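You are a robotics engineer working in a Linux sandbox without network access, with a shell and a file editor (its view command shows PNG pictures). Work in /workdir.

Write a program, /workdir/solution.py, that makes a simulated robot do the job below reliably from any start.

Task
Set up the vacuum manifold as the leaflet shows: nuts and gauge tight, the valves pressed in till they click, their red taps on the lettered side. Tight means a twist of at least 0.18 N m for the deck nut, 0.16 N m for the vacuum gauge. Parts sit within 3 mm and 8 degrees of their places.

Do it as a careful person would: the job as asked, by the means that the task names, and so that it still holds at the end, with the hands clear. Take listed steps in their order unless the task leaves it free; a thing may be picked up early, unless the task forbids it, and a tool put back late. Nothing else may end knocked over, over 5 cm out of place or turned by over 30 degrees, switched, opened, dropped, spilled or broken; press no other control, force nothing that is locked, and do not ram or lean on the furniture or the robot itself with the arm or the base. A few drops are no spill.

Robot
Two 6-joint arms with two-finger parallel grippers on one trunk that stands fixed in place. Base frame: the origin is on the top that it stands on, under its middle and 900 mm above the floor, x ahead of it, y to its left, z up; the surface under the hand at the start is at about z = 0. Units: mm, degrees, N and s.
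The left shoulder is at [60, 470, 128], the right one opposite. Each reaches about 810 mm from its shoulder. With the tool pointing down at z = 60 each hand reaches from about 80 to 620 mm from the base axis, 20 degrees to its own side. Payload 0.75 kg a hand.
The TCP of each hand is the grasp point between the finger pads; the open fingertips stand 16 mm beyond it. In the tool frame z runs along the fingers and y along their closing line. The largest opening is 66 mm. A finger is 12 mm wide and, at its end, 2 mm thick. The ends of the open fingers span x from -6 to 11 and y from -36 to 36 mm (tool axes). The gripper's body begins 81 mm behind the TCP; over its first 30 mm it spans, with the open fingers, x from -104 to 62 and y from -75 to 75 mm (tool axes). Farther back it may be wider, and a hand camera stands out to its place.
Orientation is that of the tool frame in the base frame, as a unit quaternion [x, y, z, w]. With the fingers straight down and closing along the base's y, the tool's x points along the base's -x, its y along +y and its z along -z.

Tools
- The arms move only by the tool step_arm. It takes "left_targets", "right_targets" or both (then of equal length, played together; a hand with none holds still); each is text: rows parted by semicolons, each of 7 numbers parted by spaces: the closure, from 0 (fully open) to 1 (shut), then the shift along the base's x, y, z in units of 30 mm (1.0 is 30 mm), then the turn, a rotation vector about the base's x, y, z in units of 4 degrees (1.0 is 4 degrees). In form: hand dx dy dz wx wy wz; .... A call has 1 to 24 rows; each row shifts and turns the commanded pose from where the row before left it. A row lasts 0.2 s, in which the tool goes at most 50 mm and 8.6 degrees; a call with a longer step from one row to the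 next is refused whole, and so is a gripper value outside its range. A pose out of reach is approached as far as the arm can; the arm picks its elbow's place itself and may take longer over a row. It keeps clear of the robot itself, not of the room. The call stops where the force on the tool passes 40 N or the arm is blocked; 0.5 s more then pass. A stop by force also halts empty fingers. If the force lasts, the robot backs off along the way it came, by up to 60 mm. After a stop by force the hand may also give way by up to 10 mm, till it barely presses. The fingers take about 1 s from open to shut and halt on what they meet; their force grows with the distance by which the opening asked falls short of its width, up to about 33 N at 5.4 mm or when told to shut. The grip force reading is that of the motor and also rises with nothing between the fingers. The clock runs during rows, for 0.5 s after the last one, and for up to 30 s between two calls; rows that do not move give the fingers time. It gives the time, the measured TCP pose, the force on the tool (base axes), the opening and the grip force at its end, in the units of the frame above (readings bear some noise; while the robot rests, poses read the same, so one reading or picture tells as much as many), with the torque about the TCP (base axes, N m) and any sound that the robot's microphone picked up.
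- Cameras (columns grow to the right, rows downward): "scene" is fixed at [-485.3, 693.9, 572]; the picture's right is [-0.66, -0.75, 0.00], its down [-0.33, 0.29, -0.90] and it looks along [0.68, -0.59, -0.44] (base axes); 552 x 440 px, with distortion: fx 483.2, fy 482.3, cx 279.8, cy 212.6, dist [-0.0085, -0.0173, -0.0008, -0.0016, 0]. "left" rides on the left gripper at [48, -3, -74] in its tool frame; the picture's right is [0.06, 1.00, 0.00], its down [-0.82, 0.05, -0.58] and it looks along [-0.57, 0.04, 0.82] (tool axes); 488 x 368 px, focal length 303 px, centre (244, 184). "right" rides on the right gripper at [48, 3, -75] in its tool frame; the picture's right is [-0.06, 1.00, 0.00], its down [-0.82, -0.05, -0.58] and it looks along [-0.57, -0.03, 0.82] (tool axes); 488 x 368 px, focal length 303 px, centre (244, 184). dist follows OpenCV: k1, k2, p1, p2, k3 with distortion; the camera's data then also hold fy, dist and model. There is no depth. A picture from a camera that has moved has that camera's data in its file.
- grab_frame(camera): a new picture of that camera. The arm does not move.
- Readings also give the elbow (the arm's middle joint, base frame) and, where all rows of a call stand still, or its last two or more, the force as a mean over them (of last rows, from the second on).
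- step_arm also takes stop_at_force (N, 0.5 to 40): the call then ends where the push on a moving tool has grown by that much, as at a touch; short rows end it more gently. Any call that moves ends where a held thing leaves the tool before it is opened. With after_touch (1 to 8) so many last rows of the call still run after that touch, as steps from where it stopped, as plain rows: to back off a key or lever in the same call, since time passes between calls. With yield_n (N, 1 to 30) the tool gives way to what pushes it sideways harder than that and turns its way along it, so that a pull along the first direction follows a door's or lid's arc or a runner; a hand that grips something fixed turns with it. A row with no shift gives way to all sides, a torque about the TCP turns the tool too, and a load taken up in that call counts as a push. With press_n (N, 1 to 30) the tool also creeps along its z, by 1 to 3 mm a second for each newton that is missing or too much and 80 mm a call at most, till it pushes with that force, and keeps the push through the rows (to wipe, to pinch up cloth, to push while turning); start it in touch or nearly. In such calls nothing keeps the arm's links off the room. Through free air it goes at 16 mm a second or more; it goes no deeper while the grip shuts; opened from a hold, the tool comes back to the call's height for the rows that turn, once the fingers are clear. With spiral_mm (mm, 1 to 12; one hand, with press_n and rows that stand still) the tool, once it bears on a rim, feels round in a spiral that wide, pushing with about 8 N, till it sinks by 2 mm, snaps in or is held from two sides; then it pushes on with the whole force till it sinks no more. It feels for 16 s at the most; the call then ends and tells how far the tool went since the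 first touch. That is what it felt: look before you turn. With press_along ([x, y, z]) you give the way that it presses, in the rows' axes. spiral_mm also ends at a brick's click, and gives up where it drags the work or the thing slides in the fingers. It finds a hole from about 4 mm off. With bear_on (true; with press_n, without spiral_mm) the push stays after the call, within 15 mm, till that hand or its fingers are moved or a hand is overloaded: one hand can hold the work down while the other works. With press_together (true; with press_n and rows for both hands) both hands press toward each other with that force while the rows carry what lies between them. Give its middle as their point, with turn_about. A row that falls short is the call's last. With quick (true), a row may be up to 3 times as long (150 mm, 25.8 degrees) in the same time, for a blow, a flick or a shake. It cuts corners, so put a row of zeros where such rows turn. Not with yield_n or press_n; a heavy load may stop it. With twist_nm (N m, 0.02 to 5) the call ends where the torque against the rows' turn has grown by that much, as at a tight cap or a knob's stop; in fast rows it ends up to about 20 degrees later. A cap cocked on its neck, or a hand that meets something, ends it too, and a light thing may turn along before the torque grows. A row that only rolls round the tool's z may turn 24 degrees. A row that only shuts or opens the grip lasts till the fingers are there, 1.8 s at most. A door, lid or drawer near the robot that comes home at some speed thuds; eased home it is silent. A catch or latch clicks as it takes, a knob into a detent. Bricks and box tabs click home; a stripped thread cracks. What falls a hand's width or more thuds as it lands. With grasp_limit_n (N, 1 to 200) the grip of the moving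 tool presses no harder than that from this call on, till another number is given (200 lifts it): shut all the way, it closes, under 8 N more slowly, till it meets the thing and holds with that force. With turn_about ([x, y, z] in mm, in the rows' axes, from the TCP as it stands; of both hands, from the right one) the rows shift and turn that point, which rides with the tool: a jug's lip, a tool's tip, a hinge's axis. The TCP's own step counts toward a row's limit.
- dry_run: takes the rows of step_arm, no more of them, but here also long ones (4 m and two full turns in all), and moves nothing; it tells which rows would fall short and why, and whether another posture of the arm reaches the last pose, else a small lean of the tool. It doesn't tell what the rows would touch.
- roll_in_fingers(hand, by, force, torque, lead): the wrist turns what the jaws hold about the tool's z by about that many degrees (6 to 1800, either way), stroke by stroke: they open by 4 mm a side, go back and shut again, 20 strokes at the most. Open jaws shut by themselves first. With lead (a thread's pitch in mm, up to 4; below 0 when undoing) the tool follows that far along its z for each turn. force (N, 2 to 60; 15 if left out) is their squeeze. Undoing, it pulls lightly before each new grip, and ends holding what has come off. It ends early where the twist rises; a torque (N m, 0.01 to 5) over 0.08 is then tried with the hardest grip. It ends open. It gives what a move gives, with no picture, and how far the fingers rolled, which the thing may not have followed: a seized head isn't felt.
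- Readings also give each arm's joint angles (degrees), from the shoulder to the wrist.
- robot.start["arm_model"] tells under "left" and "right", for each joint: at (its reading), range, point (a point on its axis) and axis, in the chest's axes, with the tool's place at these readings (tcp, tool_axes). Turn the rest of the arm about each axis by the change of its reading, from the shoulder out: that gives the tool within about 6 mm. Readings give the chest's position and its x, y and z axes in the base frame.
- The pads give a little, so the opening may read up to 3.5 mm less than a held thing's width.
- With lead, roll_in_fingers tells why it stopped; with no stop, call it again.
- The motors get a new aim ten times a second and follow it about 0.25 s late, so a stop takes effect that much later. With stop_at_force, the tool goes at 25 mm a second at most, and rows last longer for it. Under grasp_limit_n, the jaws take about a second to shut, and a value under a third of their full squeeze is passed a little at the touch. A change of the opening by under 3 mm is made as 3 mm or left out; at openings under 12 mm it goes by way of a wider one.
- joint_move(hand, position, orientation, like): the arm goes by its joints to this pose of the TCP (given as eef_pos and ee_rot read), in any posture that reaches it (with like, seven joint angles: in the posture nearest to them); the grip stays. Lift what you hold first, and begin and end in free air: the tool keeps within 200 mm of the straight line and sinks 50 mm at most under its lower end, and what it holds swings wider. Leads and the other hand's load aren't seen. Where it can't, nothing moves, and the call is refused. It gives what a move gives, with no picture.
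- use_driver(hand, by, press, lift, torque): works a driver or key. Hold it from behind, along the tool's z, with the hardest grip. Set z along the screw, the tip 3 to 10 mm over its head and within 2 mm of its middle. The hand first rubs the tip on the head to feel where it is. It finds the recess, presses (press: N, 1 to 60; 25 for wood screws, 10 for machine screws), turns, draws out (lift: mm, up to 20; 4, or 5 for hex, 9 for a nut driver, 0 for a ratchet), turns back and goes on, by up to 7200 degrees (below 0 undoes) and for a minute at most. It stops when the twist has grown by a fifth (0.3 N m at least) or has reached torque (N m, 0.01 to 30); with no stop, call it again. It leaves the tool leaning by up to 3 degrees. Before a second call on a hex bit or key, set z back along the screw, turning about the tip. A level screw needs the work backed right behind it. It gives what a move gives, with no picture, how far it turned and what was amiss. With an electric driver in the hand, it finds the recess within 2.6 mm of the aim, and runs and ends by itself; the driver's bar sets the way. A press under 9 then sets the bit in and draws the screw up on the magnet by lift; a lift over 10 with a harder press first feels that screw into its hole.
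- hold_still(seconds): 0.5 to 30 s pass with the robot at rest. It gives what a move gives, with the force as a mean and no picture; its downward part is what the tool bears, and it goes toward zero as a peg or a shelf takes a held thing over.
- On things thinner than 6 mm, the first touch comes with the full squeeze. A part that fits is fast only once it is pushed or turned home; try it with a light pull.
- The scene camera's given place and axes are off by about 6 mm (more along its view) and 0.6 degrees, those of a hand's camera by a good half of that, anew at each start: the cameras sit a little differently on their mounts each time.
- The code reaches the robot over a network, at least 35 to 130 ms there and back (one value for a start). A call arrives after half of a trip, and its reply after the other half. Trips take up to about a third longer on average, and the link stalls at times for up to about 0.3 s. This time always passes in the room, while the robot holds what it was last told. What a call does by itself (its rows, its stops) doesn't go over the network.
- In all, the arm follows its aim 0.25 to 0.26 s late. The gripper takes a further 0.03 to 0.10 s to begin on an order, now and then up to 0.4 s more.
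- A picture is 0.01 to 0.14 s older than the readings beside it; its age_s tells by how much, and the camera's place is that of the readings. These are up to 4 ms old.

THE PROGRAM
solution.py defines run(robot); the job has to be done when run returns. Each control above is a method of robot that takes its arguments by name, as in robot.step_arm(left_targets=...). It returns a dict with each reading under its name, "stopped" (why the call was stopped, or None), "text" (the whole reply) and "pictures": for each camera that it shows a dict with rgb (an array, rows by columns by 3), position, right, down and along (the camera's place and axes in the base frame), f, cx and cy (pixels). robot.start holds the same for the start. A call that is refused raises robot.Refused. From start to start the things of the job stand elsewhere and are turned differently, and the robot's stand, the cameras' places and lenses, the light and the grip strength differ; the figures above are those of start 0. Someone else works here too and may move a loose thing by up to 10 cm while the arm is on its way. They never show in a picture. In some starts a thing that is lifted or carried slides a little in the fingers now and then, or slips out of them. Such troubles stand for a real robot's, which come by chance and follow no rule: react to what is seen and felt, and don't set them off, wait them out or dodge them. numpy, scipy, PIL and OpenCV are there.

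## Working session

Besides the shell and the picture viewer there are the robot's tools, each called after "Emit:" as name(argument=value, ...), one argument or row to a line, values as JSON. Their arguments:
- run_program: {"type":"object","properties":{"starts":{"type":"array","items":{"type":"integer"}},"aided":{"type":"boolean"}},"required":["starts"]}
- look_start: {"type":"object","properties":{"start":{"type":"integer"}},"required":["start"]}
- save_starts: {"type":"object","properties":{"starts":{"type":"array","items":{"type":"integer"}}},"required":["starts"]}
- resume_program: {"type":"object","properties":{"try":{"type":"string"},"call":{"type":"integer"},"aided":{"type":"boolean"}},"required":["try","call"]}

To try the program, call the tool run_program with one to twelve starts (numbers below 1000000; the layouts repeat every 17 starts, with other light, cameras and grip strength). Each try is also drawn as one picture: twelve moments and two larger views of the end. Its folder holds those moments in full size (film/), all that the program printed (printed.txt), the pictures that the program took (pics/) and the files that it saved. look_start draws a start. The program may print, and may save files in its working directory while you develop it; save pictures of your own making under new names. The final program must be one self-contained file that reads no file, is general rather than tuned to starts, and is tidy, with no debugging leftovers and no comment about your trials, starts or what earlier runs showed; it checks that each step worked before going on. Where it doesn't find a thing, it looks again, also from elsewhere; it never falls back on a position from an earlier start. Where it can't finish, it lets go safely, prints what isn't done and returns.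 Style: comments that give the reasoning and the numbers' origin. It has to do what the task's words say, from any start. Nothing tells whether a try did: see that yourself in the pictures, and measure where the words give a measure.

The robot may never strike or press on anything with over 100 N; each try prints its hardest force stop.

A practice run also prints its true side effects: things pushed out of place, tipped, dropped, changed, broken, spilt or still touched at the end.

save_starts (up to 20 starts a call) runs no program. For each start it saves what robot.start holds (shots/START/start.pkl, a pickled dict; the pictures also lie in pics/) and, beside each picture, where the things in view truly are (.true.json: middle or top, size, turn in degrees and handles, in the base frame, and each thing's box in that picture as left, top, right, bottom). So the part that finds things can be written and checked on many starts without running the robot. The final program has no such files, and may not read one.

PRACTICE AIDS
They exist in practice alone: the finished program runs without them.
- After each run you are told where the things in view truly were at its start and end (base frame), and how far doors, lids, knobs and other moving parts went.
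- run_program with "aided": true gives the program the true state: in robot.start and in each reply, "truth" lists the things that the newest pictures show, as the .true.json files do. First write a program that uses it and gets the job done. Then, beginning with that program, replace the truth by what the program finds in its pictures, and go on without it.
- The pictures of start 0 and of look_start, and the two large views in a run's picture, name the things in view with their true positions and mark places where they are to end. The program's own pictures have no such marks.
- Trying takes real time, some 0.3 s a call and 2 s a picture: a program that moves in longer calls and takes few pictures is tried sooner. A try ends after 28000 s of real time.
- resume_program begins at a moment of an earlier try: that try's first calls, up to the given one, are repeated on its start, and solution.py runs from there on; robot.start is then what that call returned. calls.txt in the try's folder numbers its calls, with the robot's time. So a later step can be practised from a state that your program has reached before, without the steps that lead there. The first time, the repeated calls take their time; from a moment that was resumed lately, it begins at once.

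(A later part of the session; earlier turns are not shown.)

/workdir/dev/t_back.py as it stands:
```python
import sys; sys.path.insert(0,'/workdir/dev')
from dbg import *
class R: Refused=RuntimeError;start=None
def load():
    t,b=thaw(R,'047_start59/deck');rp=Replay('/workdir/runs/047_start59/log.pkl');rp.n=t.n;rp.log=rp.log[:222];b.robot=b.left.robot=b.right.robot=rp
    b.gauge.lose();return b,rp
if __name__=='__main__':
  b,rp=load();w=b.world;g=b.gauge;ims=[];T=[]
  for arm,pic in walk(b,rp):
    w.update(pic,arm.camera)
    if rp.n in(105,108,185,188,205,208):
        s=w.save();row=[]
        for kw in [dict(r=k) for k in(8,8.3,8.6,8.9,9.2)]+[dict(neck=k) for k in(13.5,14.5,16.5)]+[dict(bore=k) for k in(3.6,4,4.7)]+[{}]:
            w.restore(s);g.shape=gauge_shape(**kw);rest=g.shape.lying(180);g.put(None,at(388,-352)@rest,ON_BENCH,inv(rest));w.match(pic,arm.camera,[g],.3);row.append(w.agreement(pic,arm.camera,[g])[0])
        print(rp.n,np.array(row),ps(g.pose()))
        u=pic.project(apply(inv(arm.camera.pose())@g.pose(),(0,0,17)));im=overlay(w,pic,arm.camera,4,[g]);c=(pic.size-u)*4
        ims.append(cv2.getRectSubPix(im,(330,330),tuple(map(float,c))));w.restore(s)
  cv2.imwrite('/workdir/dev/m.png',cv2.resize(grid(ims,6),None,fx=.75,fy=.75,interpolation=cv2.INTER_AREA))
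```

```bash
cd /workdir; cat src/g_hands.py
```

```text
# ---------------------------------------------------------------------------- handling things

PADS = at(2.4, 0, 8)                          # the middle of the grip, in the tool frame
SETTLED = spread(.05, (.4, .4, .5))           # the push fits have some play
SHIFTED = spread((1, .4, 1), (1, 3, 2))       # between flat pads a part mainly rocks and slides
WATCH = pointing(185, 0, 160, 180, 20)        # a hand that looks along the base, 70 mm off the other


class Hands(Bench):
    """Picking up, setting down and fitting."""

    def see_hold(self, arm):
        """Look how the part sits in the fingers now; returns the picture and whether it showed."""
        part, picture = arm.held, arm.photo()
        for scale in (1, 2):
            part.loosen(SHIFTED * scale, inv(part.local) @ PADS)
            if self.world.match(picture, arm.camera, part.stack()):
                return picture, True
        return picture, False

    def check_hold(self, arm):
        picture, shown = self.see_hold(arm)
        if not shown:
            raise Trouble(f"the {arm.held.name} does not show in the fingers")
        return picture

    def pick(self, arm, part):
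        hold, empty = part.hold, 0
        if arm.held is part:
            return
        if not part.root().known:
            self.relocate(part.root(), arm)
        for _ in range(6):
            choice = self.best_grip(arm, part, part.pose(), part.stack() or [part])[1]
            if choice is None:
                raise Trouble(f"the {part.name} is out of the {arm.side} arm's reach")
            grip = grip_pose(hold, *choice)
            self.failed_grips[part, choice] += 1               # until it has worked
            arm.travel(part.pose() @ grip @ STAND_OFF, self.safe_height(arm))
            arm.set_opening(hold.opening, grasp_limit_n=hold.force)
            if not self.in_place(arm, part.root()):
                continue
            arm.move(at(z=20) @ part.pose() @ grip @ at(z=-12))
            if not self.in_place(arm, part.root()):
                continue
            if arm.approach(at(z=9) @ part.pose() @ grip):
                if arm.glide(part.pose() @ grip, stop_at_force=12):
                    arm.relax()
                arm.set_opening(0)
            if abs(arm.opening - hold.width) < 3:
                if part.root() is not self.base:
                    part.source = part.pose()
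                part.hand_to(arm.tool, spread(.8, .5))
                part.local[1, 3] -= (part.local @ grip @ PADS)[1, 3]      # the pads centre it
                arm.held = part
                return self.failed_grips.clear()
            empty += arm.opening < .6 * hold.width
            arm.set_opening(hold.opening)
            arm.move(at(z=50) @ arm.pose(), step=15)
            if empty > 1:
                part.lose()
                break
        raise Trouble(f"cannot get hold of the {part.name}")

    def lift(self, arm, height=40):
        arm.move(at(z=height) @ arm.pose(), step=12)
        self.check_hold(arm)

    def release(self, arm, parent):
        """Open the fingers, and draw them off upwards."""
        part, arm.held = arm.held, None
        part.in_hand = part.local
        part.hand_to(parent, spread(1, 2))
        arm.set_opening(min(part.hold.width + 13, part.hold.opening))
        arm.move(at(z=45) @ arm.pose(), step=12)

    def check_empty(self, arm, part):
        """A light part can cling to a finger.  Shutting the fingers tells, and takes hold again."""
        arm.set_opening(0)
        if abs(arm.opening - part.hold.width) < 3:
            arm.held = part.put(arm.tool, part.in_hand, spread(2, 4))
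            raise Trouble(f"the {part.name} has clung to the fingers")

    def lower(self, arm, place, force):
        """Sink until the held part bears on something; returns its height over this place.

        The joints' friction can pass for a touch, so it goes on as long as it gets any lower.
        """
        part, height = arm.held, np.inf
        for _ in range(4):
            below = at(z=-9) @ place @ inv(part.local)
            if height < np.inf:
                below = at(z=-9 - height) @ arm.pose()
            arm.glide(below, stop_at_force=force)
            height, before = gap(place, part.pose())[2], height
            if height < 2.5 or height > before - 1:
                break
        return height

    def set_down(self, arm, spot):
        """Carry the held thing to a spot on the bench; just over the bench if that way is free."""
        thing = arm.held
        self.lift(arm, 10)
        above = at(z=10) @ spot @ inv(thing.local)
        way = gap(arm.pose(), above)
        points = arm.outline()
        if min(self.clearance(apply(frame(None, share * way[:3]) @ arm.pose(), points), [])
               for share in np.linspace(0, 1, 12)) > 10 + np.linalg.norm(way[3:]) * 150:
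            arm.move(above, step=15)
        else:
            arm.travel(above, self.safe_height(arm))
        self.check_hold(arm)
        self.lower(arm, spot, 6)
        self.release(arm, None)
        if tilt_of(spot) < 1:
            thing.put(None, on_bench(thing.pose()), NUDGED)
        self.in_place(arm, thing)

    def put_back(self, arm):
        """Return the held part to where it came from, by feel alone."""
        part = arm.held
        arm.travel(at(z=20) @ part.source @ inv(part.local), self.safe_height(arm))
        self.lower(arm, part.source, 6)
        self.release(arm, None)

    def rest_for(self, part):
        """How to set down a part that had fallen over, with its top towards x.

        The gauge can stand, so the hand leans back to right it, by the 40 degrees that the bench
        allows.  Let go, it settles from its face onto its rim, and the next time onto its stem.
        """
        if part is not self.gauge:
            return part.shape.lying(tilt_of(part.source), 180 - bearing(part.source[2]))
        held = pointing(0, 0, 0) @ part.local
        return part.shape.lying(max(tilt_of(held) - 40, 0), 180 - bearing(held[2]))

    def relay_spot(self, giver, taker):
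        """A free spot where one hand can set down what it holds, and this or the other can work."""
        thing = giver.held
        stack, hand, offers = thing.stack(), hand_points(thing.hold.opening), []
        # The giver should face the middle; a long thing is to lie across the arms' way.
        yaw, middle = yaw_of(thing.pose()), 70 if giver is self.right else -70
        yaw -= wrap(heading(giver.pose()) - middle) if thing.hold.yaws is ROUND else wrap(yaw, 180)
        # A fallen part points its top past the taker's shoulder, so that the hand has room to lean.
        fallen = tilt_of(thing.source) > 40
        rests = [at(yaw=turn) @ self.rest_for(thing) for turn in (-70, 70)] if fallen else [at(yaw=yaw)]
        for x, y, rest in product(range(130, 340, 20), range(-370, 400, 10), rests):
            spot = at(x, y, 0, fallen * bearing(taker.links.shoulder - (x, y, 0))) @ rest
            room = min(self.clearance(apply(spot, thing.shape.rows[::4, :3]), stack),
                       self.clearance(apply(spot @ inv(thing.local), hand), stack))
            far = max(np.hypot(*(arm.links.shoulder[:2] - (x, y))) for arm in (giver, taker))
            if room > 5:
                offers.append((abs(far - 400) - 2 * min(room, 35) - min(x, 170) + 300 * (room < 12), spot))
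        best, most, reached = None, -10, 0
        for _, spot in sorted(offers, key=lambda offer: offer[0]):
            if all(giver.posture_for(at(z=z) @ spot @ inv(thing.local)) is not None for z in (0, 60)):
                merit = min(self.best_grip(taker, part, spot @ inv(thing.pose()) @ part.pose(), stack)[0]
                            for part in stack[1:] or stack)
                best, most = (spot, merit) if merit > most else (best, most)
                reached += 1
            if most > 10 or best is not None and reached > 50:
                break
        if best is None:
            raise Trouble(f"there is no free spot to pass the {thing.name} to the {taker.side} hand")
        return best

    def pass_on(self, giver, taker, thing):
        """Move a thing to where the taker can take it, or take from it."""
        self.park(self.other(giver))
        self.pick(giver, thing)
        self.homes.setdefault(thing, on_bench(thing.source))
        self.set_down(giver, self.relay_spot(giver, taker))

    def take(self, arm, part):
        """Get a part into this hand, with the other's help if it is too far off."""
        other = self.other(arm)
        for _ in range(5):
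            if arm.held is not part:
                if not part.root().known:
                    self.relocate(part.root(), self.left if part.pose()[1, 3] > 0 else self.right)
                if other.held or self.best_grip(arm, part, part.pose(), part.root().stack())[1] is None:
                    self.pass_on(other, arm, part.root())
                self.park(other)
                self.pick(arm, part)
                self.lift(arm)
            if 180 - tilt_of(part.local) < (28 if part is self.gauge else 60):
                return
            self.pass_on(arm, arm, part)      # it had fallen, and sits too aslant in the fingers
        raise Trouble(f"the {part.name} lies too awkwardly")

    def turn_in_seat(self, arm, goal):
        """How to turn the held part so as to suit the camera, as far as its symmetry allows."""
        part, seat = arm.held, goal.support.pose() @ goal.seat
        turn = yaw_of(goal.support.root().pose()) + goal.facing - heading(seat @ inv(part.local))
        if part.hold.yaws is not ROUND:
            return turn - wrap(turn, 360 / len(part.hold.yaws))
        if 180 - tilt_of(part.local) < 30:
            return turn
        body = hand_points(part.hold.opening)

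        def merit(turn):
            """A hand that leans far needs room and reach above all."""
            tool = seat @ at(yaw=turn) @ inv(part.local)
            postures = [arm.posture_for(at(z=z) @ tool) for z in (0, 80)]
            if any(angles is None for angles in postures):
                return -np.inf
            return min(self.clearance(apply(tool, body[body[:, 2] < -40]), [part]), 25) - abs(postures[0][5]) / 20

        return max(ROUND, key=merit)

    def fit(self, arm, goal):
        """Put the held part into its seat."""
        part, support, root, depth = arm.held, goal.support, goal.support.root(), goal.depth
        seat = part.seats[support] = goal.seat @ at(yaw=self.turn_in_seat(arm, goal))

        def place():
            """Upright, whatever the lean of the part below."""
            pose = support.pose() @ seat
            return at(z=pose[2, 3]) @ on_bench(pose)

        def tool(height, shift=(0, 0), tilt=0):
            axes, (x, y, z) = root.pose()[:3, :3], place()[:3, 3]
            moved = frame(rotation_of(axes[:, 1] * tilt * DEG), (x, y, z) + axes @ (*shift, height))
            return moved @ at(-x, -y, -z) @ place() @ inv(part.local)

        def sight(picture):
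            if goal.bulky:
                return root in self.look(eye, part)[1]
            return root in self.world.update(picture, arm.camera, root, part)

        def poise(target, mark):
            """The fits leave about a millimetre.  Each approach misses by chance, so take a good one."""
            target = frame(None, bias) @ target
            for _ in range(4):
                arm.approach(target, mark, 7)
                if np.linalg.norm(apply(arm.pose() - target, mark)[:2]) < .75:
                    break

        def straight_in():
            poise(tool(depth + 1.5), part.local[:3, 3])
            return self.lower(arm, frame(None, bias) @ place(), 6)

        def end_first():
            """Tilted, the watched end dips in with 4 mm to spare, and its wall then guides the other.

            The slant is steep enough for all joints to slide on as they do; the walls rub a little.
            """
            poise(tool(depth + 7.5, (-3, 0), 4), apply(inv(tool(0)) @ root.pose() @ goal.seat, (88, 0, 0)))
            if arm.glide(frame(None, bias) @ tool(depth - 9, (3.5, 0), 4), stop_at_force=14):
                return self.lower(arm, place(), 14)
            return depth

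        eye = self.other(arm) if goal.bulky else arm
        bias, sighted = np.zeros(3), False
        for attempt in range(10):
            if not sighted:
                self.park(self.other(arm))
                arm.travel(tool(depth + 45, goal.aside), self.safe_height(arm))
                self.check_hold(arm)
                if goal.bulky:
                    eye.travel(root.pose() @ WATCH, self.safe_height(eye))
                if not self.in_place(eye, root):
                    continue
            arm.move(tool(depth + 20))
            # Close over the dark deck a black nut may not show; then the look from higher up has to do.
            picture, shown = self.see_hold(arm)
            sighted = sight(picture) and shown
            if (end_first if goal.bulky else straight_in)() < goal.rest:
                sight(self.see_hold(arm)[0])  # the fingers may have slid down the part instead
                if gap(place(), part.pose())[2] < goal.rest:
                    return
            # It bears on a rim.  Aim half a millimetre to the other side first, and then all round.
            bias = apply(at(yaw=137 * attempt), gap(part.pose(), place())[:3] * (1, 1, 0))
            bias *= .5 / np.linalg.norm(bias)
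            arm.move(at(z=12) @ arm.pose(), step=6)
            root.loosen(NUDGED / 3)
        raise Trouble(f"the {part.name} does not go into its place")

    def misfit(self, arm, goal):
        """Look how far a part that was let go is from its seat, in mm and degrees."""
        part = goal.part
        for attempt in range(3):
            if attempt == 1:
                self.check_empty(arm, part)
            if attempt:                       # a wider view, from farther back
                arm.set_opening(FULL_OPENING)
                arm.move(arm.raised(arm.pose() @ at(15), arm.pose()[2, 3] + 30))
            part.put(goal.support, goal.seat, LET_GO)
            self.base.loosen(NUDGED)
            for other in self.valves + self.columns + self.funnels:
                other.loosen(SETTLED)
            picture, fitted = self.look(arm, self.base, part)
            if self.base not in fitted:
                self.find(self.base, arm, picture)
            elif self.world.match(picture, arm.camera, [part]):
                return gap(goal.seat, part.local) / spread(1, 1)
        part.lose()
        raise Trouble(f"the {part.name} does not show at its place")

    def screw(self, arm, part, seat, tips):
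        """Run a nut or the gauge down its thread, stroke by stroke, and tighten it.

        Off the wrist's axis a gripped part would drag the base round, so each grip is aimed anew.
        """
        def grip():
            return pointing(*apply(self.base.pose() @ seat, UP * tips), heading(arm.pose())) @ at(-.5, 0, -17)

        def regrip(rolled, force):
            arm.set_opening(part.hold.opening)
            arm.roll(rolled - arm.rolled())
            part.loosen(spread((.05, .05, 1), .01))
            self.base.loosen(NUDGED)
            if not self.in_place(arm, self.base):
                raise Trouble("the base has moved")
            for _ in range(3):
                if np.abs(gap(arm.pose() @ at(z=15), grip() @ at(z=15)) / spread((1.3, 1.3, 3.5), 1.5)).max() < 1:
                    break
                arm.approach(grip(), aside=6)
                arm.relax()
            arm.set_opening(0, grasp_limit_n=force)
            if arm.opening < .6 * part.hold.width:
                part.lose()
                raise Trouble(f"the {part.name} is not on its thread")

        for _ in range(14):
            regrip(-160, 18)
            # A stroke takes it 0.9 mm down.  The last ones are slow, as a stop comes 0.25 s late.
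            if arm.roll(160 - arm.rolled(), 23 if gap(seat, part.local)[2] > 2.3 else 7, twist_nm=.12):
                part.local = at(z=-.9) @ part.local
                continue
            regrip(-100, 200)
            if not arm.roll(57, 2.5, twist_nm=.25):
                arm.set_opening(part.hold.opening)
                return arm.move(at(z=45) @ arm.pose(), step=12)
        raise Trouble(f"the {part.name} does not get tight")
```

```bash
cd /workdir; cat src/h_job.py; cat dev/gdrop.py | tail -60; ls runs | tail -3; ls runs/051
```

```text
# ---------------------------------------------------------------------------- the job

# Where a part goes: its seat in the supporting part's frame, how deep it enters, under what height
# it counts as entered, where the camera looks and how far aside it first stands so as to see past
# the part (both in the base's axes).  A bulky part fills the view, so the other hand has to watch.
Goal = namedtuple("Goal", "part support seat depth rest facing aside bulky", defaults=[(0, 0), False])
THREAD = 5.5                                  # a nut or the gauge rests this high before it is turned


class Job(Hands):
    """The leaflet's steps."""

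    def __init__(self, robot):
        super().__init__(robot)
        self.troubles = (Trouble, robot.Refused, np.linalg.LinAlgError)

    def survey(self):
        for arm, things in ((self.left, [self.base, self.deck, self.rack]),
                            (self.right, [self.trough, self.funnel_rack, self.gauge, *self.nuts])):
            for thing in self.search(arm, [thing for thing in things if not thing.known], VIEWS[arm.side]):
                self.relocate(thing, self.other(arm))
            self.park(arm)
        # From now on a round part may also lie in one of these ways (tilt, roll), as its shape allows.
        for parts, falls in (([self.gauge], [(53,), (90,), (180,)]), (self.nuts + self.funnels, [(90,)]),
                             (self.columns, [(87,)]), (self.valves, [(90, 0), (90, 180), (105, 90)])):
            self.falls.update(dict.fromkeys(parts, falls))

    def stand_over(self, arm, goal):
        """Bring the empty hand to where it sees a seat as it would before picking up there."""
        hold, seat = goal.part.hold, apply(goal.support.pose(), goal.seat[:3, 3])
        self.park(self.other(arm))
        arm.travel(at(*seat, yaw_of(self.base.pose())) @ grip_pose(hold, goal.facing, hold.leans[0]) @ STAND_OFF,
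                   self.safe_height(arm))

    def confirm(self, arm, goal):
        miss = self.misfit(arm, goal)
        if goal.part.hold.yaws is ROUND:
            miss[5] = 0
        # The task allows 3 mm and 8 degrees.  A part that is down in its seat cannot be 3 mm aside,
        # so the height is judged strictly, and sideways there is room for the error of the look.
        if abs(miss[2]) > 2.8 or np.linalg.norm(miss[:2]) > 4 or np.linalg.norm(miss[3:]) > 7:
            raise Trouble(f"the {goal.part.name} does not sit right")

    def lay(self, goal):
        arm = self.left
        self.take(arm, goal.part)
        self.fit(arm, goal)
        if goal.support is not self.base:
            arm.press(3)
        self.release(arm, goal.support)
        self.confirm(arm, goal)

    def fasten(self, goal):
        part = goal.part
        arm, tips = (self.right, 16) if part is self.gauge else (self.left, 6)
        if part.parent is not self.base:
            self.take(arm, part)
            self.fit(arm, goal._replace(seat=at(z=THREAD) @ goal.seat))
            self.release(arm, self.base)
            part.put(self.base, at(z=THREAD) @ goal.seat, spread((.1, .1, 2), .1))
        self.park(self.other(arm))
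        above = apply(self.base.pose() @ goal.seat, UP * (tips + 50))
        arm.travel(pointing(*above, yaw_of(self.base.pose()) + goal.facing), above[2])
        self.screw(arm, part, goal.seat, tips)
        self.confirm(arm, goal)

    def click_in(self, goal):
        arm, valve, pushes = self.left, goal.part, 0
        if valve.parent is not self.deck:
            self.take(arm, valve)
            arm.heard = ""
            self.fit(arm, goal)
            arm.press(15)
            self.release(arm, self.deck)
        else:
            self.stand_over(arm, goal)
        for _ in range(6):
            miss = self.misfit(arm, goal)
            # It clicks at 25 N at the most, so after two harder pushes it is home even if unheard.
            if miss[2] > 2 or "snap" not in arm.heard and pushes < 2:
                self.push_home(arm, valve)
                pushes += 1
            elif abs(miss[5]) > 5:            # it turned in the fingers on the way
                self.pick(arm, valve)
                arm.roll(yaw_of(inv(self.deck.pose()) @ valve.pose()), 3)
                self.release(arm, self.deck)
            else:
                return
        raise Trouble(f"the {valve.name} does not sit right")

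    def push_home(self, arm, valve):
        """The smooth valve slides in the pads at about 25 N, so push with the tips on its rim."""
        rim = valve.pose() @ pointing(0, 0, VALVE_TOP + 2, 90) @ at(-2.4, 0, -17)
        arm.move(at(z=20) @ rim)
        arm.set_opening(6)
        arm.approach(rim, aside=7)
        arm.press(30)
        arm.move(at(z=30) @ arm.pose(), step=12)
        arm.set_opening(valve.hold.opening)

    def recheck(self, goal):
        """Work on its neighbours may have disturbed a funnel; if it is right, so is all under it."""
        try:
            self.stand_over(self.left, goal)
            self.confirm(self.left, goal)
        except Trouble:
            self.lay(goal)

    def tidy_up(self):
        """Put the funnel rack back where it stood, and take the hands away."""
        self.park(self.left)
        rack = self.funnel_rack
        if rack in self.homes:
            self.pick(self.right, rack)
            self.set_down(self.right, self.homes[rack])
            if np.linalg.norm(gap(self.homes[rack], rack.pose())[:3]) > 25:
                raise Trouble("the funnel rack is not back in its place")
        self.park(self.right)

    def back_off(self):
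        """After a trouble: note what was lost, and get the hands up into free air."""
        for arm in self.left, self.right:
            if arm.held and arm.opening < .6 * arm.held.hold.width:
                arm.held.lose()
                arm.held = None
            if not arm.held and arm.closure:
                arm.set_opening(arm.opening + 14)
            if arm.pose()[2, 3] < self.safe_height(arm):
                arm.move(arm.raised(arm.pose(), arm.pose()[2, 3] + 40), step=12)

    def insist(self, name, step):
        """Try a step a few times; each try goes on from the state that the last one left."""
        for attempt in range(6):
            try:
                if attempt:
                    self.back_off()
                step()
                return True
            except self.troubles as trouble:
                print(f"{name}: {trouble}")
        return False

    def stop(self):
        """Leave things safe when the job cannot be finished."""
        for arm in self.right, self.left:
            with suppress(*self.troubles):
                self.back_off()
            with suppress(*self.troubles):
                if arm.held:
                    self.put_back(arm)
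                self.park(arm)

    def steps(self):
        base, deck_top = self.base, BODY_TOP + DECK_TOP
        goals = [(self.lay, Goal(self.trough, base, at(BODY_X, 0, 14), 46, 12, 90, bulky=True)),
                 (self.lay, Goal(self.deck, base, at(BODY_X, 0, BODY_TOP), 24, 3.5, 0, (-40, 55)))]
        goals += [(self.fasten, Goal(nut, base, at(BODY_X + x, 0, deck_top), 6, 3.5, 90, (0, -20)))
                  for nut, x in zip(self.nuts, STUDS)]
        goals += [(self.fasten, Goal(self.gauge, base, at(POST_X, 0, POST_TOP), 5.5, 3.5, 180, (45, 0)))]
        goals += [(self.click_in, Goal(valve, self.deck, at(x, 0, 2), 10, 8, 90))
                  for valve, x in zip(self.valves, PORTS[::-1])]
        goals += [(self.lay, Goal(column, valve, at(z=31), 10, 5, 90))
                  for column, valve in zip(self.columns, self.valves)]
        goals += [(self.lay, Goal(funnel, column, at(z=23), 13, 5, 0))
                  for funnel, column in zip(self.funnels, self.columns)]
        steps = [(goal.part.name, partial(how, goal)) for how, goal in goals]
        steps += [(f"check of {goal.part.name}", partial(self.recheck, goal)) for _, goal in goals[-4:-1]]
        return [("survey", self.survey), *steps, ("tidying up", self.tidy_up)]


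def run(robot):
    job = Job(robot)
    steps = job.steps()
    while steps and job.insist(*steps[0]):
        steps.pop(0)
    if steps:
        job.stop()
        print("Not done:", ", ".join(name for name, _ in steps))
    else:
        print("The manifold is set up.")
import sys; sys.path.insert(0,'/workdir/dev')
from dbg import *
def run(robot):
    sys.stdout=open('log.txt','w',buffering=1)
    rng=np.random.default_rng(int(robot.start['pictures']['scene']['rgb'].sum()))
    t,b=drive(robot,last='survey');arm=b.right
    try:
        b.take(arm,b.gauge);p=b.gauge.source[:3,3];lean=rng.choice([15,40,55,65,65]);out=bearing(p-arm.links.shoulder)
        best=max((min(b.clearance(np.array([[x,y,5.]]),[]),80)-.15*np.hypot(x-p[0],y-p[1]),x,y) for x in range(200,420,10) for y in range(-380,-200,10))
        arm.travel(pointing(best[1],best[2],85,out+60,lean),150);print('DROP',best[1:],lean)
        with suppress(Trouble): arm.set_opening(66);arm.set_opening(0)
        b.back_off();freeze(b,'dropped')
        if not b.insist('gauge',dict(b.steps())['gauge']): print('TROUBLE gave up');b.stop()
        else: print('DONE')
    except Exception as e:
        print('TROUBLE',repr(e));print(' > '.join('%s:%d'%(f.name,f.lineno) for f in traceback.extract_tb(e.__traceback__) if f.name not in('g','drive')))
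    t.dump()
051_start86
051_start87
051_start89ls: cannot access 'runs/051': No such file or directory
```

```bash
cd /workdir; ls runs/051_start86 runs/051_start86/pics | head -40; cat runs/051_start86/log.txt | cut -c1-200 | head -70; cat dev/dbg.py; cat dev/t_down.py
```

```text
runs/051_start86:
calls.txt
core_used.py
dropped.pkl
film
film.png
log.pkl
log.txt
o0003.jpg
o0003f.jpg
o0005.jpg
o0005f.jpg
o0009.jpg
o0009f.jpg
o0011.jpg
o0011f.jpg
o0015.jpg
o0017.jpg
o0027h.jpg
o0036.jpg
o0036f.jpg
o0039.jpg
o0041.jpg
o0048.jpg
o0050.jpg
o0056.jpg
o0059.jpg
o0059f.jpg
o0062.jpg
o0065.jpg
o0065f.jpg
o0068.jpg
o0071.jpg
o0071f.jpg
o0074.jpg
o0077.jpg
o0077f.jpg
o0080.jpg
o0083.jpg
o0083f.jpg
===== survey
3 t5 l look 
3 t5 l find manifold base (246.7 129.6 -0.0 yaw -78.6 tilt 0.0)
3 t5 l find deck (319.7 350.3 -0.1 yaw 0.4 tilt 0.0)
3 t5 l find valve rack NO
5 t24 l look deck:0.97/320 base:0.90/144
5 t24 l find valve rack (325.8 487.9 -0.0 yaw 0.8 tilt 0.0)
9 t33 r look 
9 t33 r find waste trough (282.4 -112.0 -0.0 yaw 3.0 tilt 0.0)
9 t33 r find funnel rack NO
9 t33 r find gauge NO
9 t33 r find nut 1 NO
9 t33 r find nut 2 NO
11 t44 r look base:0.87/537 trough:0.92/357 deck:0.94/178
11 t44 r find funnel rack (262.4 -197.9 -0.0 yaw 1.8 tilt 0.0)
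11 t44 r find gauge (414.3 -254.3 -0.0 yaw 0.5 tilt 0.0)
11 t44 r find nut 1 (120.6 -272.8 -0.0 yaw -0.1 tilt 0.0)
11 t44 r find nut 2 (97.2 -211.7 -0.0 yaw -0.0 tilt 0.0)
== state survey call 12
15 t55 r look gauge:0.87/231
17 t57 r look gauge:0.87/230
22 t63 r approach miss [-0.26  0.45 -0.85  0.02 -0.1  -0.1 ]
23 t65 r stop_a=12 tips [ 418.96 -253.05   13.38] F [1.2 0.3 3.9] Tz -0.03 j6 37 w 65.8  
25 t67 r PICKED gauge w 42.3 heading -2 lean 180
27 t69 r hold gauge:153/170 0.93 in tool [ 2.46  0.18 29.86] tilt 179.5 w 42.3
DROP (390, -290) 55
== state dropped call 33
36 t89 r look frack:0.86/318
36 t89 r find gauge (379.3 -130.6 35.1 yaw 90.0 tilt 178.1)
39 t100 r look gauge:0.70/162
41 t102 r look gauge:0.68/169
gauge: the right arm did not get there: stopped in row 7 (right hand): the force on the tool passed its limit at 40 N (the readings are from after the stop); the commanded pose is now the measured one
48 t112 r look gauge:0.77/158
50 t114 r look gauge:0.65/163
gauge: the right arm did not get there: stopped in row 5 (right hand): the force on the tool passed its limit at 40 N (the readings are from after the stop); the commanded pose is now the measured one
   no match gauge 0.15
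56 t124 r look 
56 t124 r find gauge NO
59 t135 r look 
59 t135 r find gauge (398.9 -109.1 34.9 yaw -23.5 tilt 179.4)
   no match gauge 0.13
62 t146 r look 
62 t146 r find gauge NO
65 t157 r look gauge:0.73/131
65 t157 r find gauge (398.2 -109.1 34.9 yaw -112.9 tilt 179.4)
   no match gauge 0.19
68 t167 r look 
68 t167 r find gauge NO
71 t178 r look gauge:0.85/126 base:0.89/45
71 t178 r find gauge (399.0 -108.8 34.9 yaw 7.8 tilt 179.3)
   no match gauge 0.27
74 t188 r look 
74 t188 r find gauge NO
77 t200 r look gauge:0.81/127 base:0.97/35
77 t200 r find gauge (398.8 -108.9 34.9 yaw 6.4 tilt 179.3)
   no match gauge 0.14
80 t212 r look 
80 t212 r find gauge NO
83 t223 r look gauge:0.80/133
83 t223 r find gauge (398.7 -108.7 34.9 yaw -111.7 tilt 179.3)
   no match gauge 0.24
86 t234 r look 
86 t234 r find gauge NO
89 t244 r look gauge:0.76/136
89 t244 r find gauge (399.1 -108.8 34.9 yaw 60.0 tilt 179.3)
gauge: cannot get hold of the gauge BACKOFF insist:1833 > fasten:1753 > take:1543 > pick:1422
   no match gauge 0.11
92 t255 r look 
92 t255 r find gauge NO
95 t266 r look gauge:0.76/137
import core
from core import *
np.set_printoptions(precision=2,suppress=True,linewidth=200)
def overlay(world,pic,cam,sc=2,parts=None):
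    im=cv2.resize(np.clip(pic.rgb*1.2,0,255).astype(np.uint8)[:,:,::-1],None,fx=sc,fy=sc,interpolation=cv2.INTER_CUBIC)
    for part,(P,uv,n,k) in world.sightings(pic,cam,parts or world.parts()).items():
        off=pic.search(uv,n,k,3)[0]
        for p,o in zip(uv,np.abs(off).min(1)): cv2.circle(im,tuple(((p+.5)*sc*16-8).astype(int).tolist()),6*sc,(0,255,0) if o<.9 else (0,255,255) if o<2 else (0,0,255),-1,cv2.LINE_AA,4)
    return im[::-1,::-1].copy()
def ps(T): return '(%.1f %.1f %.1f yaw %.1f tilt %.1f)'%(*T[:3,3],yaw_of(T),tilt_of(T))
def cs(c): return ' '.join('%s:%d/%d'%(p.name,v[1],v[0]) for p,v in c.items())
def grid(ims,cols):
    ims=list(ims)
    while len(ims)%cols: ims.append(np.zeros_like(ims[0]))
    return np.vstack([np.hstack(ims[i:i+cols]) for i in range(0,len(ims),cols)])
import pickle,time,os,sys,traceback
class Tap:
    """robot wrapper: counts and logs calls"""
    def __init__(s,robot,n=0): s.r=robot;s.start=robot.start;s.Refused=robot.Refused;s.n=n;s.log=[('start',{},robot.start)];s.verbose=False
    def __getattr__(s,name):
        def call(**kw):
            r=getattr(s.r,name)(**kw);s.n+=1;s.log.append((name,kw,r));return r
        return call
    def dump(s): pickle.dump(s.log,open('log.pkl','wb'))
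class Replay:
    Refused=RuntimeError
    def __init__(s,f): s.log=pickle.load(open(f,'rb'));s.start=s.log[0][2];s.n=0
    def __getattr__(s,name):
        def call(**kw):
            s.n+=1;assert s.log[s.n][0]==name,(s.n,name,s.log[s.n][0]);return s.log[s.n][2]
        return call
def walk(b,rp):
    """yield (arm,picture) for each logged hand picture"""
    while rp.n+1<len(rp.log):
        name,kw,r=rp.log[rp.n+1]
        if name=='grab_frame' and kw['camera']!='scene':
            arm=getattr(b,kw['camera']);yield arm,arm.photo()
        else:
            rp.n+=1
            if 'left_eef_pos' in r: b.left.note(r);b.right.note(r)
def survey(b):
    for arm,views,want in((b.right,((250,-160,260,90),(250,-260,260,90),(250,-350,260,90)),[b.trough,b.funnel_rack,b.gauge,*b.nuts]),(b.left,((190,130,260,0),(250,330,230,-90),(260,380,220,0),(320,440,220,90)),[b.base,b.deck,b.rack])):
        for v in views:
            arm.travel(pointing(*v),220);pic,c=b.look(arm)
            for th in want:
                if not th.known: b.find(th,arm,pic)
def freeze(b,name):
    t=b.robot;b.robot=b.left.robot=b.right.robot=None;tr=b.troubles;b.troubles=None
    pickle.dump((t.n,b),open(name+'.pkl','wb'));print('== state',name,'call',t.n)
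    b.robot=b.left.robot=b.right.robot=t;b.troubles=tr
def thaw(robot,path):
    n,b=pickle.load(open('/workdir/runs/'+path+'.pkl','rb'));t=Tap(robot,n);b.robot=b.left.robot=b.right.robot=t
    for p in b.world.nodes:
        f=getattr(core,p.name.replace('manifold ','').replace('waste ','').split(' ')[0]+'_shape',None)
        if f and 'rack' not in p.name: p.shape=f()
    b.troubles=(Trouble,robot.Refused,np.linalg.LinAlgError)
    if not hasattr(b,'failed_grips'):
        b.failed_grips=Counter();b.left.calibrated=b.right.calibrated=True
        for p in b.world.nodes:
            p.seats={};p.source=None
            if p.hold: p.hold=Hold(*p.hold)
        for r,d in b.racked.items():
            for p,l in d.items(): p.seats[r]=l
    new={p.name:p for p in Job(type('R',(),dict(start=pickle.load(open('/workdir/runs/'+path.split('/')[0]+'/log.pkl','rb'))[0][2],Refused=RuntimeError))).world.nodes if p.name} if 'pictures' in pickle.load(open('/workdir/runs/'+path.split('/')[0]+'/log.pkl','rb'))[0][2] else {}
    for p in b.world.nodes:
        if p.name in new:
            p.hold=new[p.name].hold
            for k,v in vars(new[p.name]).items():
                if not hasattr(p,k): setattr(p,k,v)
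    for a in (b.left,b.right):
        if not hasattr(a,'heard'): a.heard=''
        if not hasattr(a,'top'): a.top=a.links.angles
        if not hasattr(a,'commanded'): a.commanded=a.links.read_pose(a.links.angles)[:3,:3]
    return t,b
def see(b,arm,tag=''):
    pic,c=b.look(arm);cv2.imwrite(f'o{b.robot.n:03d}{tag}.png',overlay(b.world,pic,arm.camera));print(b.robot.n,tag,cs(c));return pic,c
def st(arm,T=None,tag=''):
    r=arm.reply;h=arm.side
    print(arm.robot.n,tag,'t%.0f'%r['time'],'err' if T is not None else 'at',gap(T,arm.pose())/spread(1,1) if T is not None else ps(arm.pose()),'F',np.array(r[h+'_wrist_force']),'w',r[h+'_gripper_width'],r[h+'_gripper_force'],r['stopped'] or '',r.get('sound') or '')
def extra(r): print('   >',' | '.join(l for l in r['text'].split('\n') if not l.startswith(('left_','right_','time','chest','truth'))))
def _trace(s,miss,turn): print('      settle',miss,turn)

# ---- instrumentation for the whole job
def short(t): return (t or '').replace('the force on the tool','F').replace(' (left hand)','').replace(' (right hand)','').split(';')[0].replace('stopped in row','row').replace('changed by as much as was asked','')[:60]
def instrument(level=1):
    if getattr(core,'_instr',0): return
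    core._instr=1
    def wrap_(cls,name,after=None,before=None):
        f=getattr(cls,name)
        def g(self,*a,**k):
            if before: before(self,*a,**k)
            r=f(self,*a,**k)
            if after: after(self,r,*a,**k)
            return r
        setattr(cls,name,g)
    def head(arm): return '%d t%.0f %s'%(arm.robot.n,arm.reply['time'],arm.side[0])
    def save(b,pic,arm,tag=''): cv2.imwrite(f'o{b.robot.n:04d}{tag}.jpg',overlay(b.world,pic,arm.camera))
    def a_look(b,r,arm,*a):
        save(b,r[0],arm);print(head(arm),'look',' '.join('%s:%.2f/%d'%(t.name,sc,sum(v[0] for v in c.values())) for t in r[1] for sc,c in [b.world.agreement(r[0],arm.camera,[p for p in t.stack() if p is not (a[1:] or [0])[0]])]).replace('manifold ','').replace('waste ','').replace('funnel ','f').replace('valve ','v').replace('column ','c').replace('nut ','n'))
    wrap_(core.Bench,'look',a_look)
    def a_find(b,r,th,arm,pic):
        if r: save(b,pic,arm,'f')
        print(head(arm),'find',th.name,ps(th.pose()) if r else 'NO')
    wrap_(core.Bench,'find',a_find)
    def a_hold(b,r,arm):
        pic=r[0];p=arm.held;sc,c=b.world.agreement(pic,arm.camera,[p]);save(b,pic,arm,'h')
        print(head(arm),'hold' if r[1] else 'hold NOT',cs(c),'%.2f'%sc,'in tool',p.local[:3,3],'tilt %.1f'%tilt_of(p.local),'w',arm.opening)
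    wrap_(core.Hands,'see_hold',a_hold)
    def a_send(arm,r,steps,**o):
        q=arm.reply;snd=[l for l in q['text'].split('\n') if not l.startswith(('left_','right_','time','chest','truth','stopped','left joints','right joints'))]
        if q['stopped'] or any(k in o for k in('press_n','twist_nm','stop_at_force')) or q.get('sound'):
            print(head(arm),' '.join(f'{k[:6]}={v:.3g}' for k,v in o.items() if k!='press_along'),'tips',apply(arm.pose(),(0,0,17)),'F',np.array(q[arm.side+'_wrist_force']),'Tz',q[arm.side+'_wrist_torque'][2],'j6 %.0f'%arm.rolled(),'w',arm.opening,short(q['stopped']),' | '.join(snd)[:160])
    wrap_(core.Arm,'send',a_send)
    def a_lower(b,r,arm,place,force): print(head(arm),'lower -> height %.1f'%r,'miss',gap(place,arm.held.pose())[:2])
    wrap_(core.Hands,'lower',a_lower)
    def a_appr(arm,r,target,point=(0,0,15),*a,**k): print(head(arm),'approach miss',gap(target@at(*point),arm.pose()@at(*point))/spread(1,1))
    wrap_(core.Arm,'approach',a_appr)
    wrap_(core.Hands,'pick',lambda b,r,arm,p:print(head(arm),'PICKED',p.name,'w',arm.opening,'heading %.0f'%heading(arm.pose()),'lean %.0f'%tilt_of(arm.pose())))
    wrap_(core.Arm,'photo',lambda arm,pic:setattr(core,'_pic',pic))
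    def a_seated(b,r,arm,goal):
        sc,c=b.world.agreement(core._pic,arm.camera,[goal.part])
        save(b,core._pic,arm,'s');print(head(arm),'SEAT',cs(c),'%.2f'%sc,r,'base',ps(b.base.pose()))
    wrap_(core.Hands,'misfit',a_seated)
    def say(*a):
        e=sys.exc_info()[2]
        print(*a,*(['BACKOFF',' > '.join('%s:%d'%(f.name,f.lineno) for f in traceback.extract_tb(e) if f.name not in('g','drive'))] if e else []))
    core.print=say
    f0=core.World.match
    def match(w,pic,cam,stack,*a,**k):
        r=f0(w,pic,cam,stack,*a,**k)
        if sys._getframe(1).f_code.co_name=='update' and not r and k.get('rounds')==2: print('   no match',stack[0].root().name,'%.2f'%w.agreement(pic,cam,stack)[0])
        return r
    core.World.match=match
    wrap_(core.Hands,'set_down',before=lambda b,arm,spot:print(head(arm),'set down at',ps(spot)))
def drive(robot,state=None,first=None,last=None):
    instrument();import shutil;shutil.copy('/workdir/dev/core.py','core_used.py')
    if state: t,b=thaw(robot,state)
    else: t=Tap(robot);b=Job(t)
    steps=b.steps();names=[n for n,_ in steps]
    try:
        for name,step in steps[names.index(first) if first else 0:names.index(last)+1 if last else None]:
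            print('=====',name)
            if not b.insist(name,step): print('TROUBLE gave up');b.stop();break
            freeze(b,name.replace(' ',''))
    except Exception as e:
        print('TROUBLE',e);print(' > '.join('%s:%d'%(f.name,f.lineno) for f in traceback.extract_tb(e.__traceback__) if f.name not in('g','drive')))
    finally: t.dump();sys.stdout.flush()
    return t,b
def rel(b,part,other):
    J=World.relative(part,other);return np.sqrt(np.diag(J@b.world.cov@J.T))/spread(1,1)
class Hybrid:
    """logged replies from call n0 to call n1, then the live robot"""
    def __init__(s,robot,run,n0,n1): s.r=robot;s.Refused=robot.Refused;s.start=robot.start;s.l=pickle.load(open(f'/workdir/runs/{run}/log.pkl','rb'));s.k=n0;s.n1=n1
    def __getattr__(s,name):
        def call(**kw):
            s.k+=1
            if s.k<=s.n1:
                assert s.l[s.k][0]==name,(s.k,name);return s.l[s.k][2]
            return getattr(s.r,name)(**kw)
        return call
def falls(b):
    b.falls={}
    for parts, f in (([b.gauge], [(53,), (90,), (180,)]), (b.nuts + b.funnels, [(90,)]),(b.columns, [(87,)]), (b.valves, [(90, 0), (90, 180), (105, 90)])): b.falls.update(dict.fromkeys(parts, f))
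from t_back import *
b,rp=load();w=b.world;g=b.gauge;falls(b);g.shape=gauge_shape()
for arm,pic in walk(b,rp):
    w.update(pic,arm.camera);s=w.save()
    if 0:
        u=pic.project(apply(inv(arm.camera.pose()),(388,-352,20)));t0=time.process_time();r=b.find(g,arm,pic)
        if r or pic.shows(u): print(rp.n,arm.side,pic.shows(u),r and (ps(g.pose()),'%.2f'%w.agreement(pic,arm.camera,[g])[0]),'%.0fs'%(time.process_time()-t0))
    w.restore(s)
a=b.right
for p in((388,-352),(477,-314),(250,-300),(150,-200),(450,-180)):
    g.put(None,at(*p)@g.shape.lying(180),NUDGED)
    for k in range(3):
        m,c=b.best_grip(a,g,g.pose(),[g]);tool=g.pose()@grip_pose(g.hold,*c);g.source=g.pose();g.put(a.tool,inv(tool)@g.source,NUDGED);a.held=g
        print(p,'grip %.0f'%m,'head %.0f lean %.0f'%(heading(tool),180-tilt_of(tool)),'low %.0f'%apply(tool,hand_points(66))[:,2].min(),end=' ')
        if 180-tilt_of(g.local)<28: print('ok');break
        spot=b.relay_spot(a,a);t=spot@inv(g.local);print('->',ps(spot),'head %.0f lean %.0f low %.0f'%(heading(t),180-tilt_of(t),apply(t,hand_points(55))[:,2].min()));g.put(None,spot,NUDGED)
```

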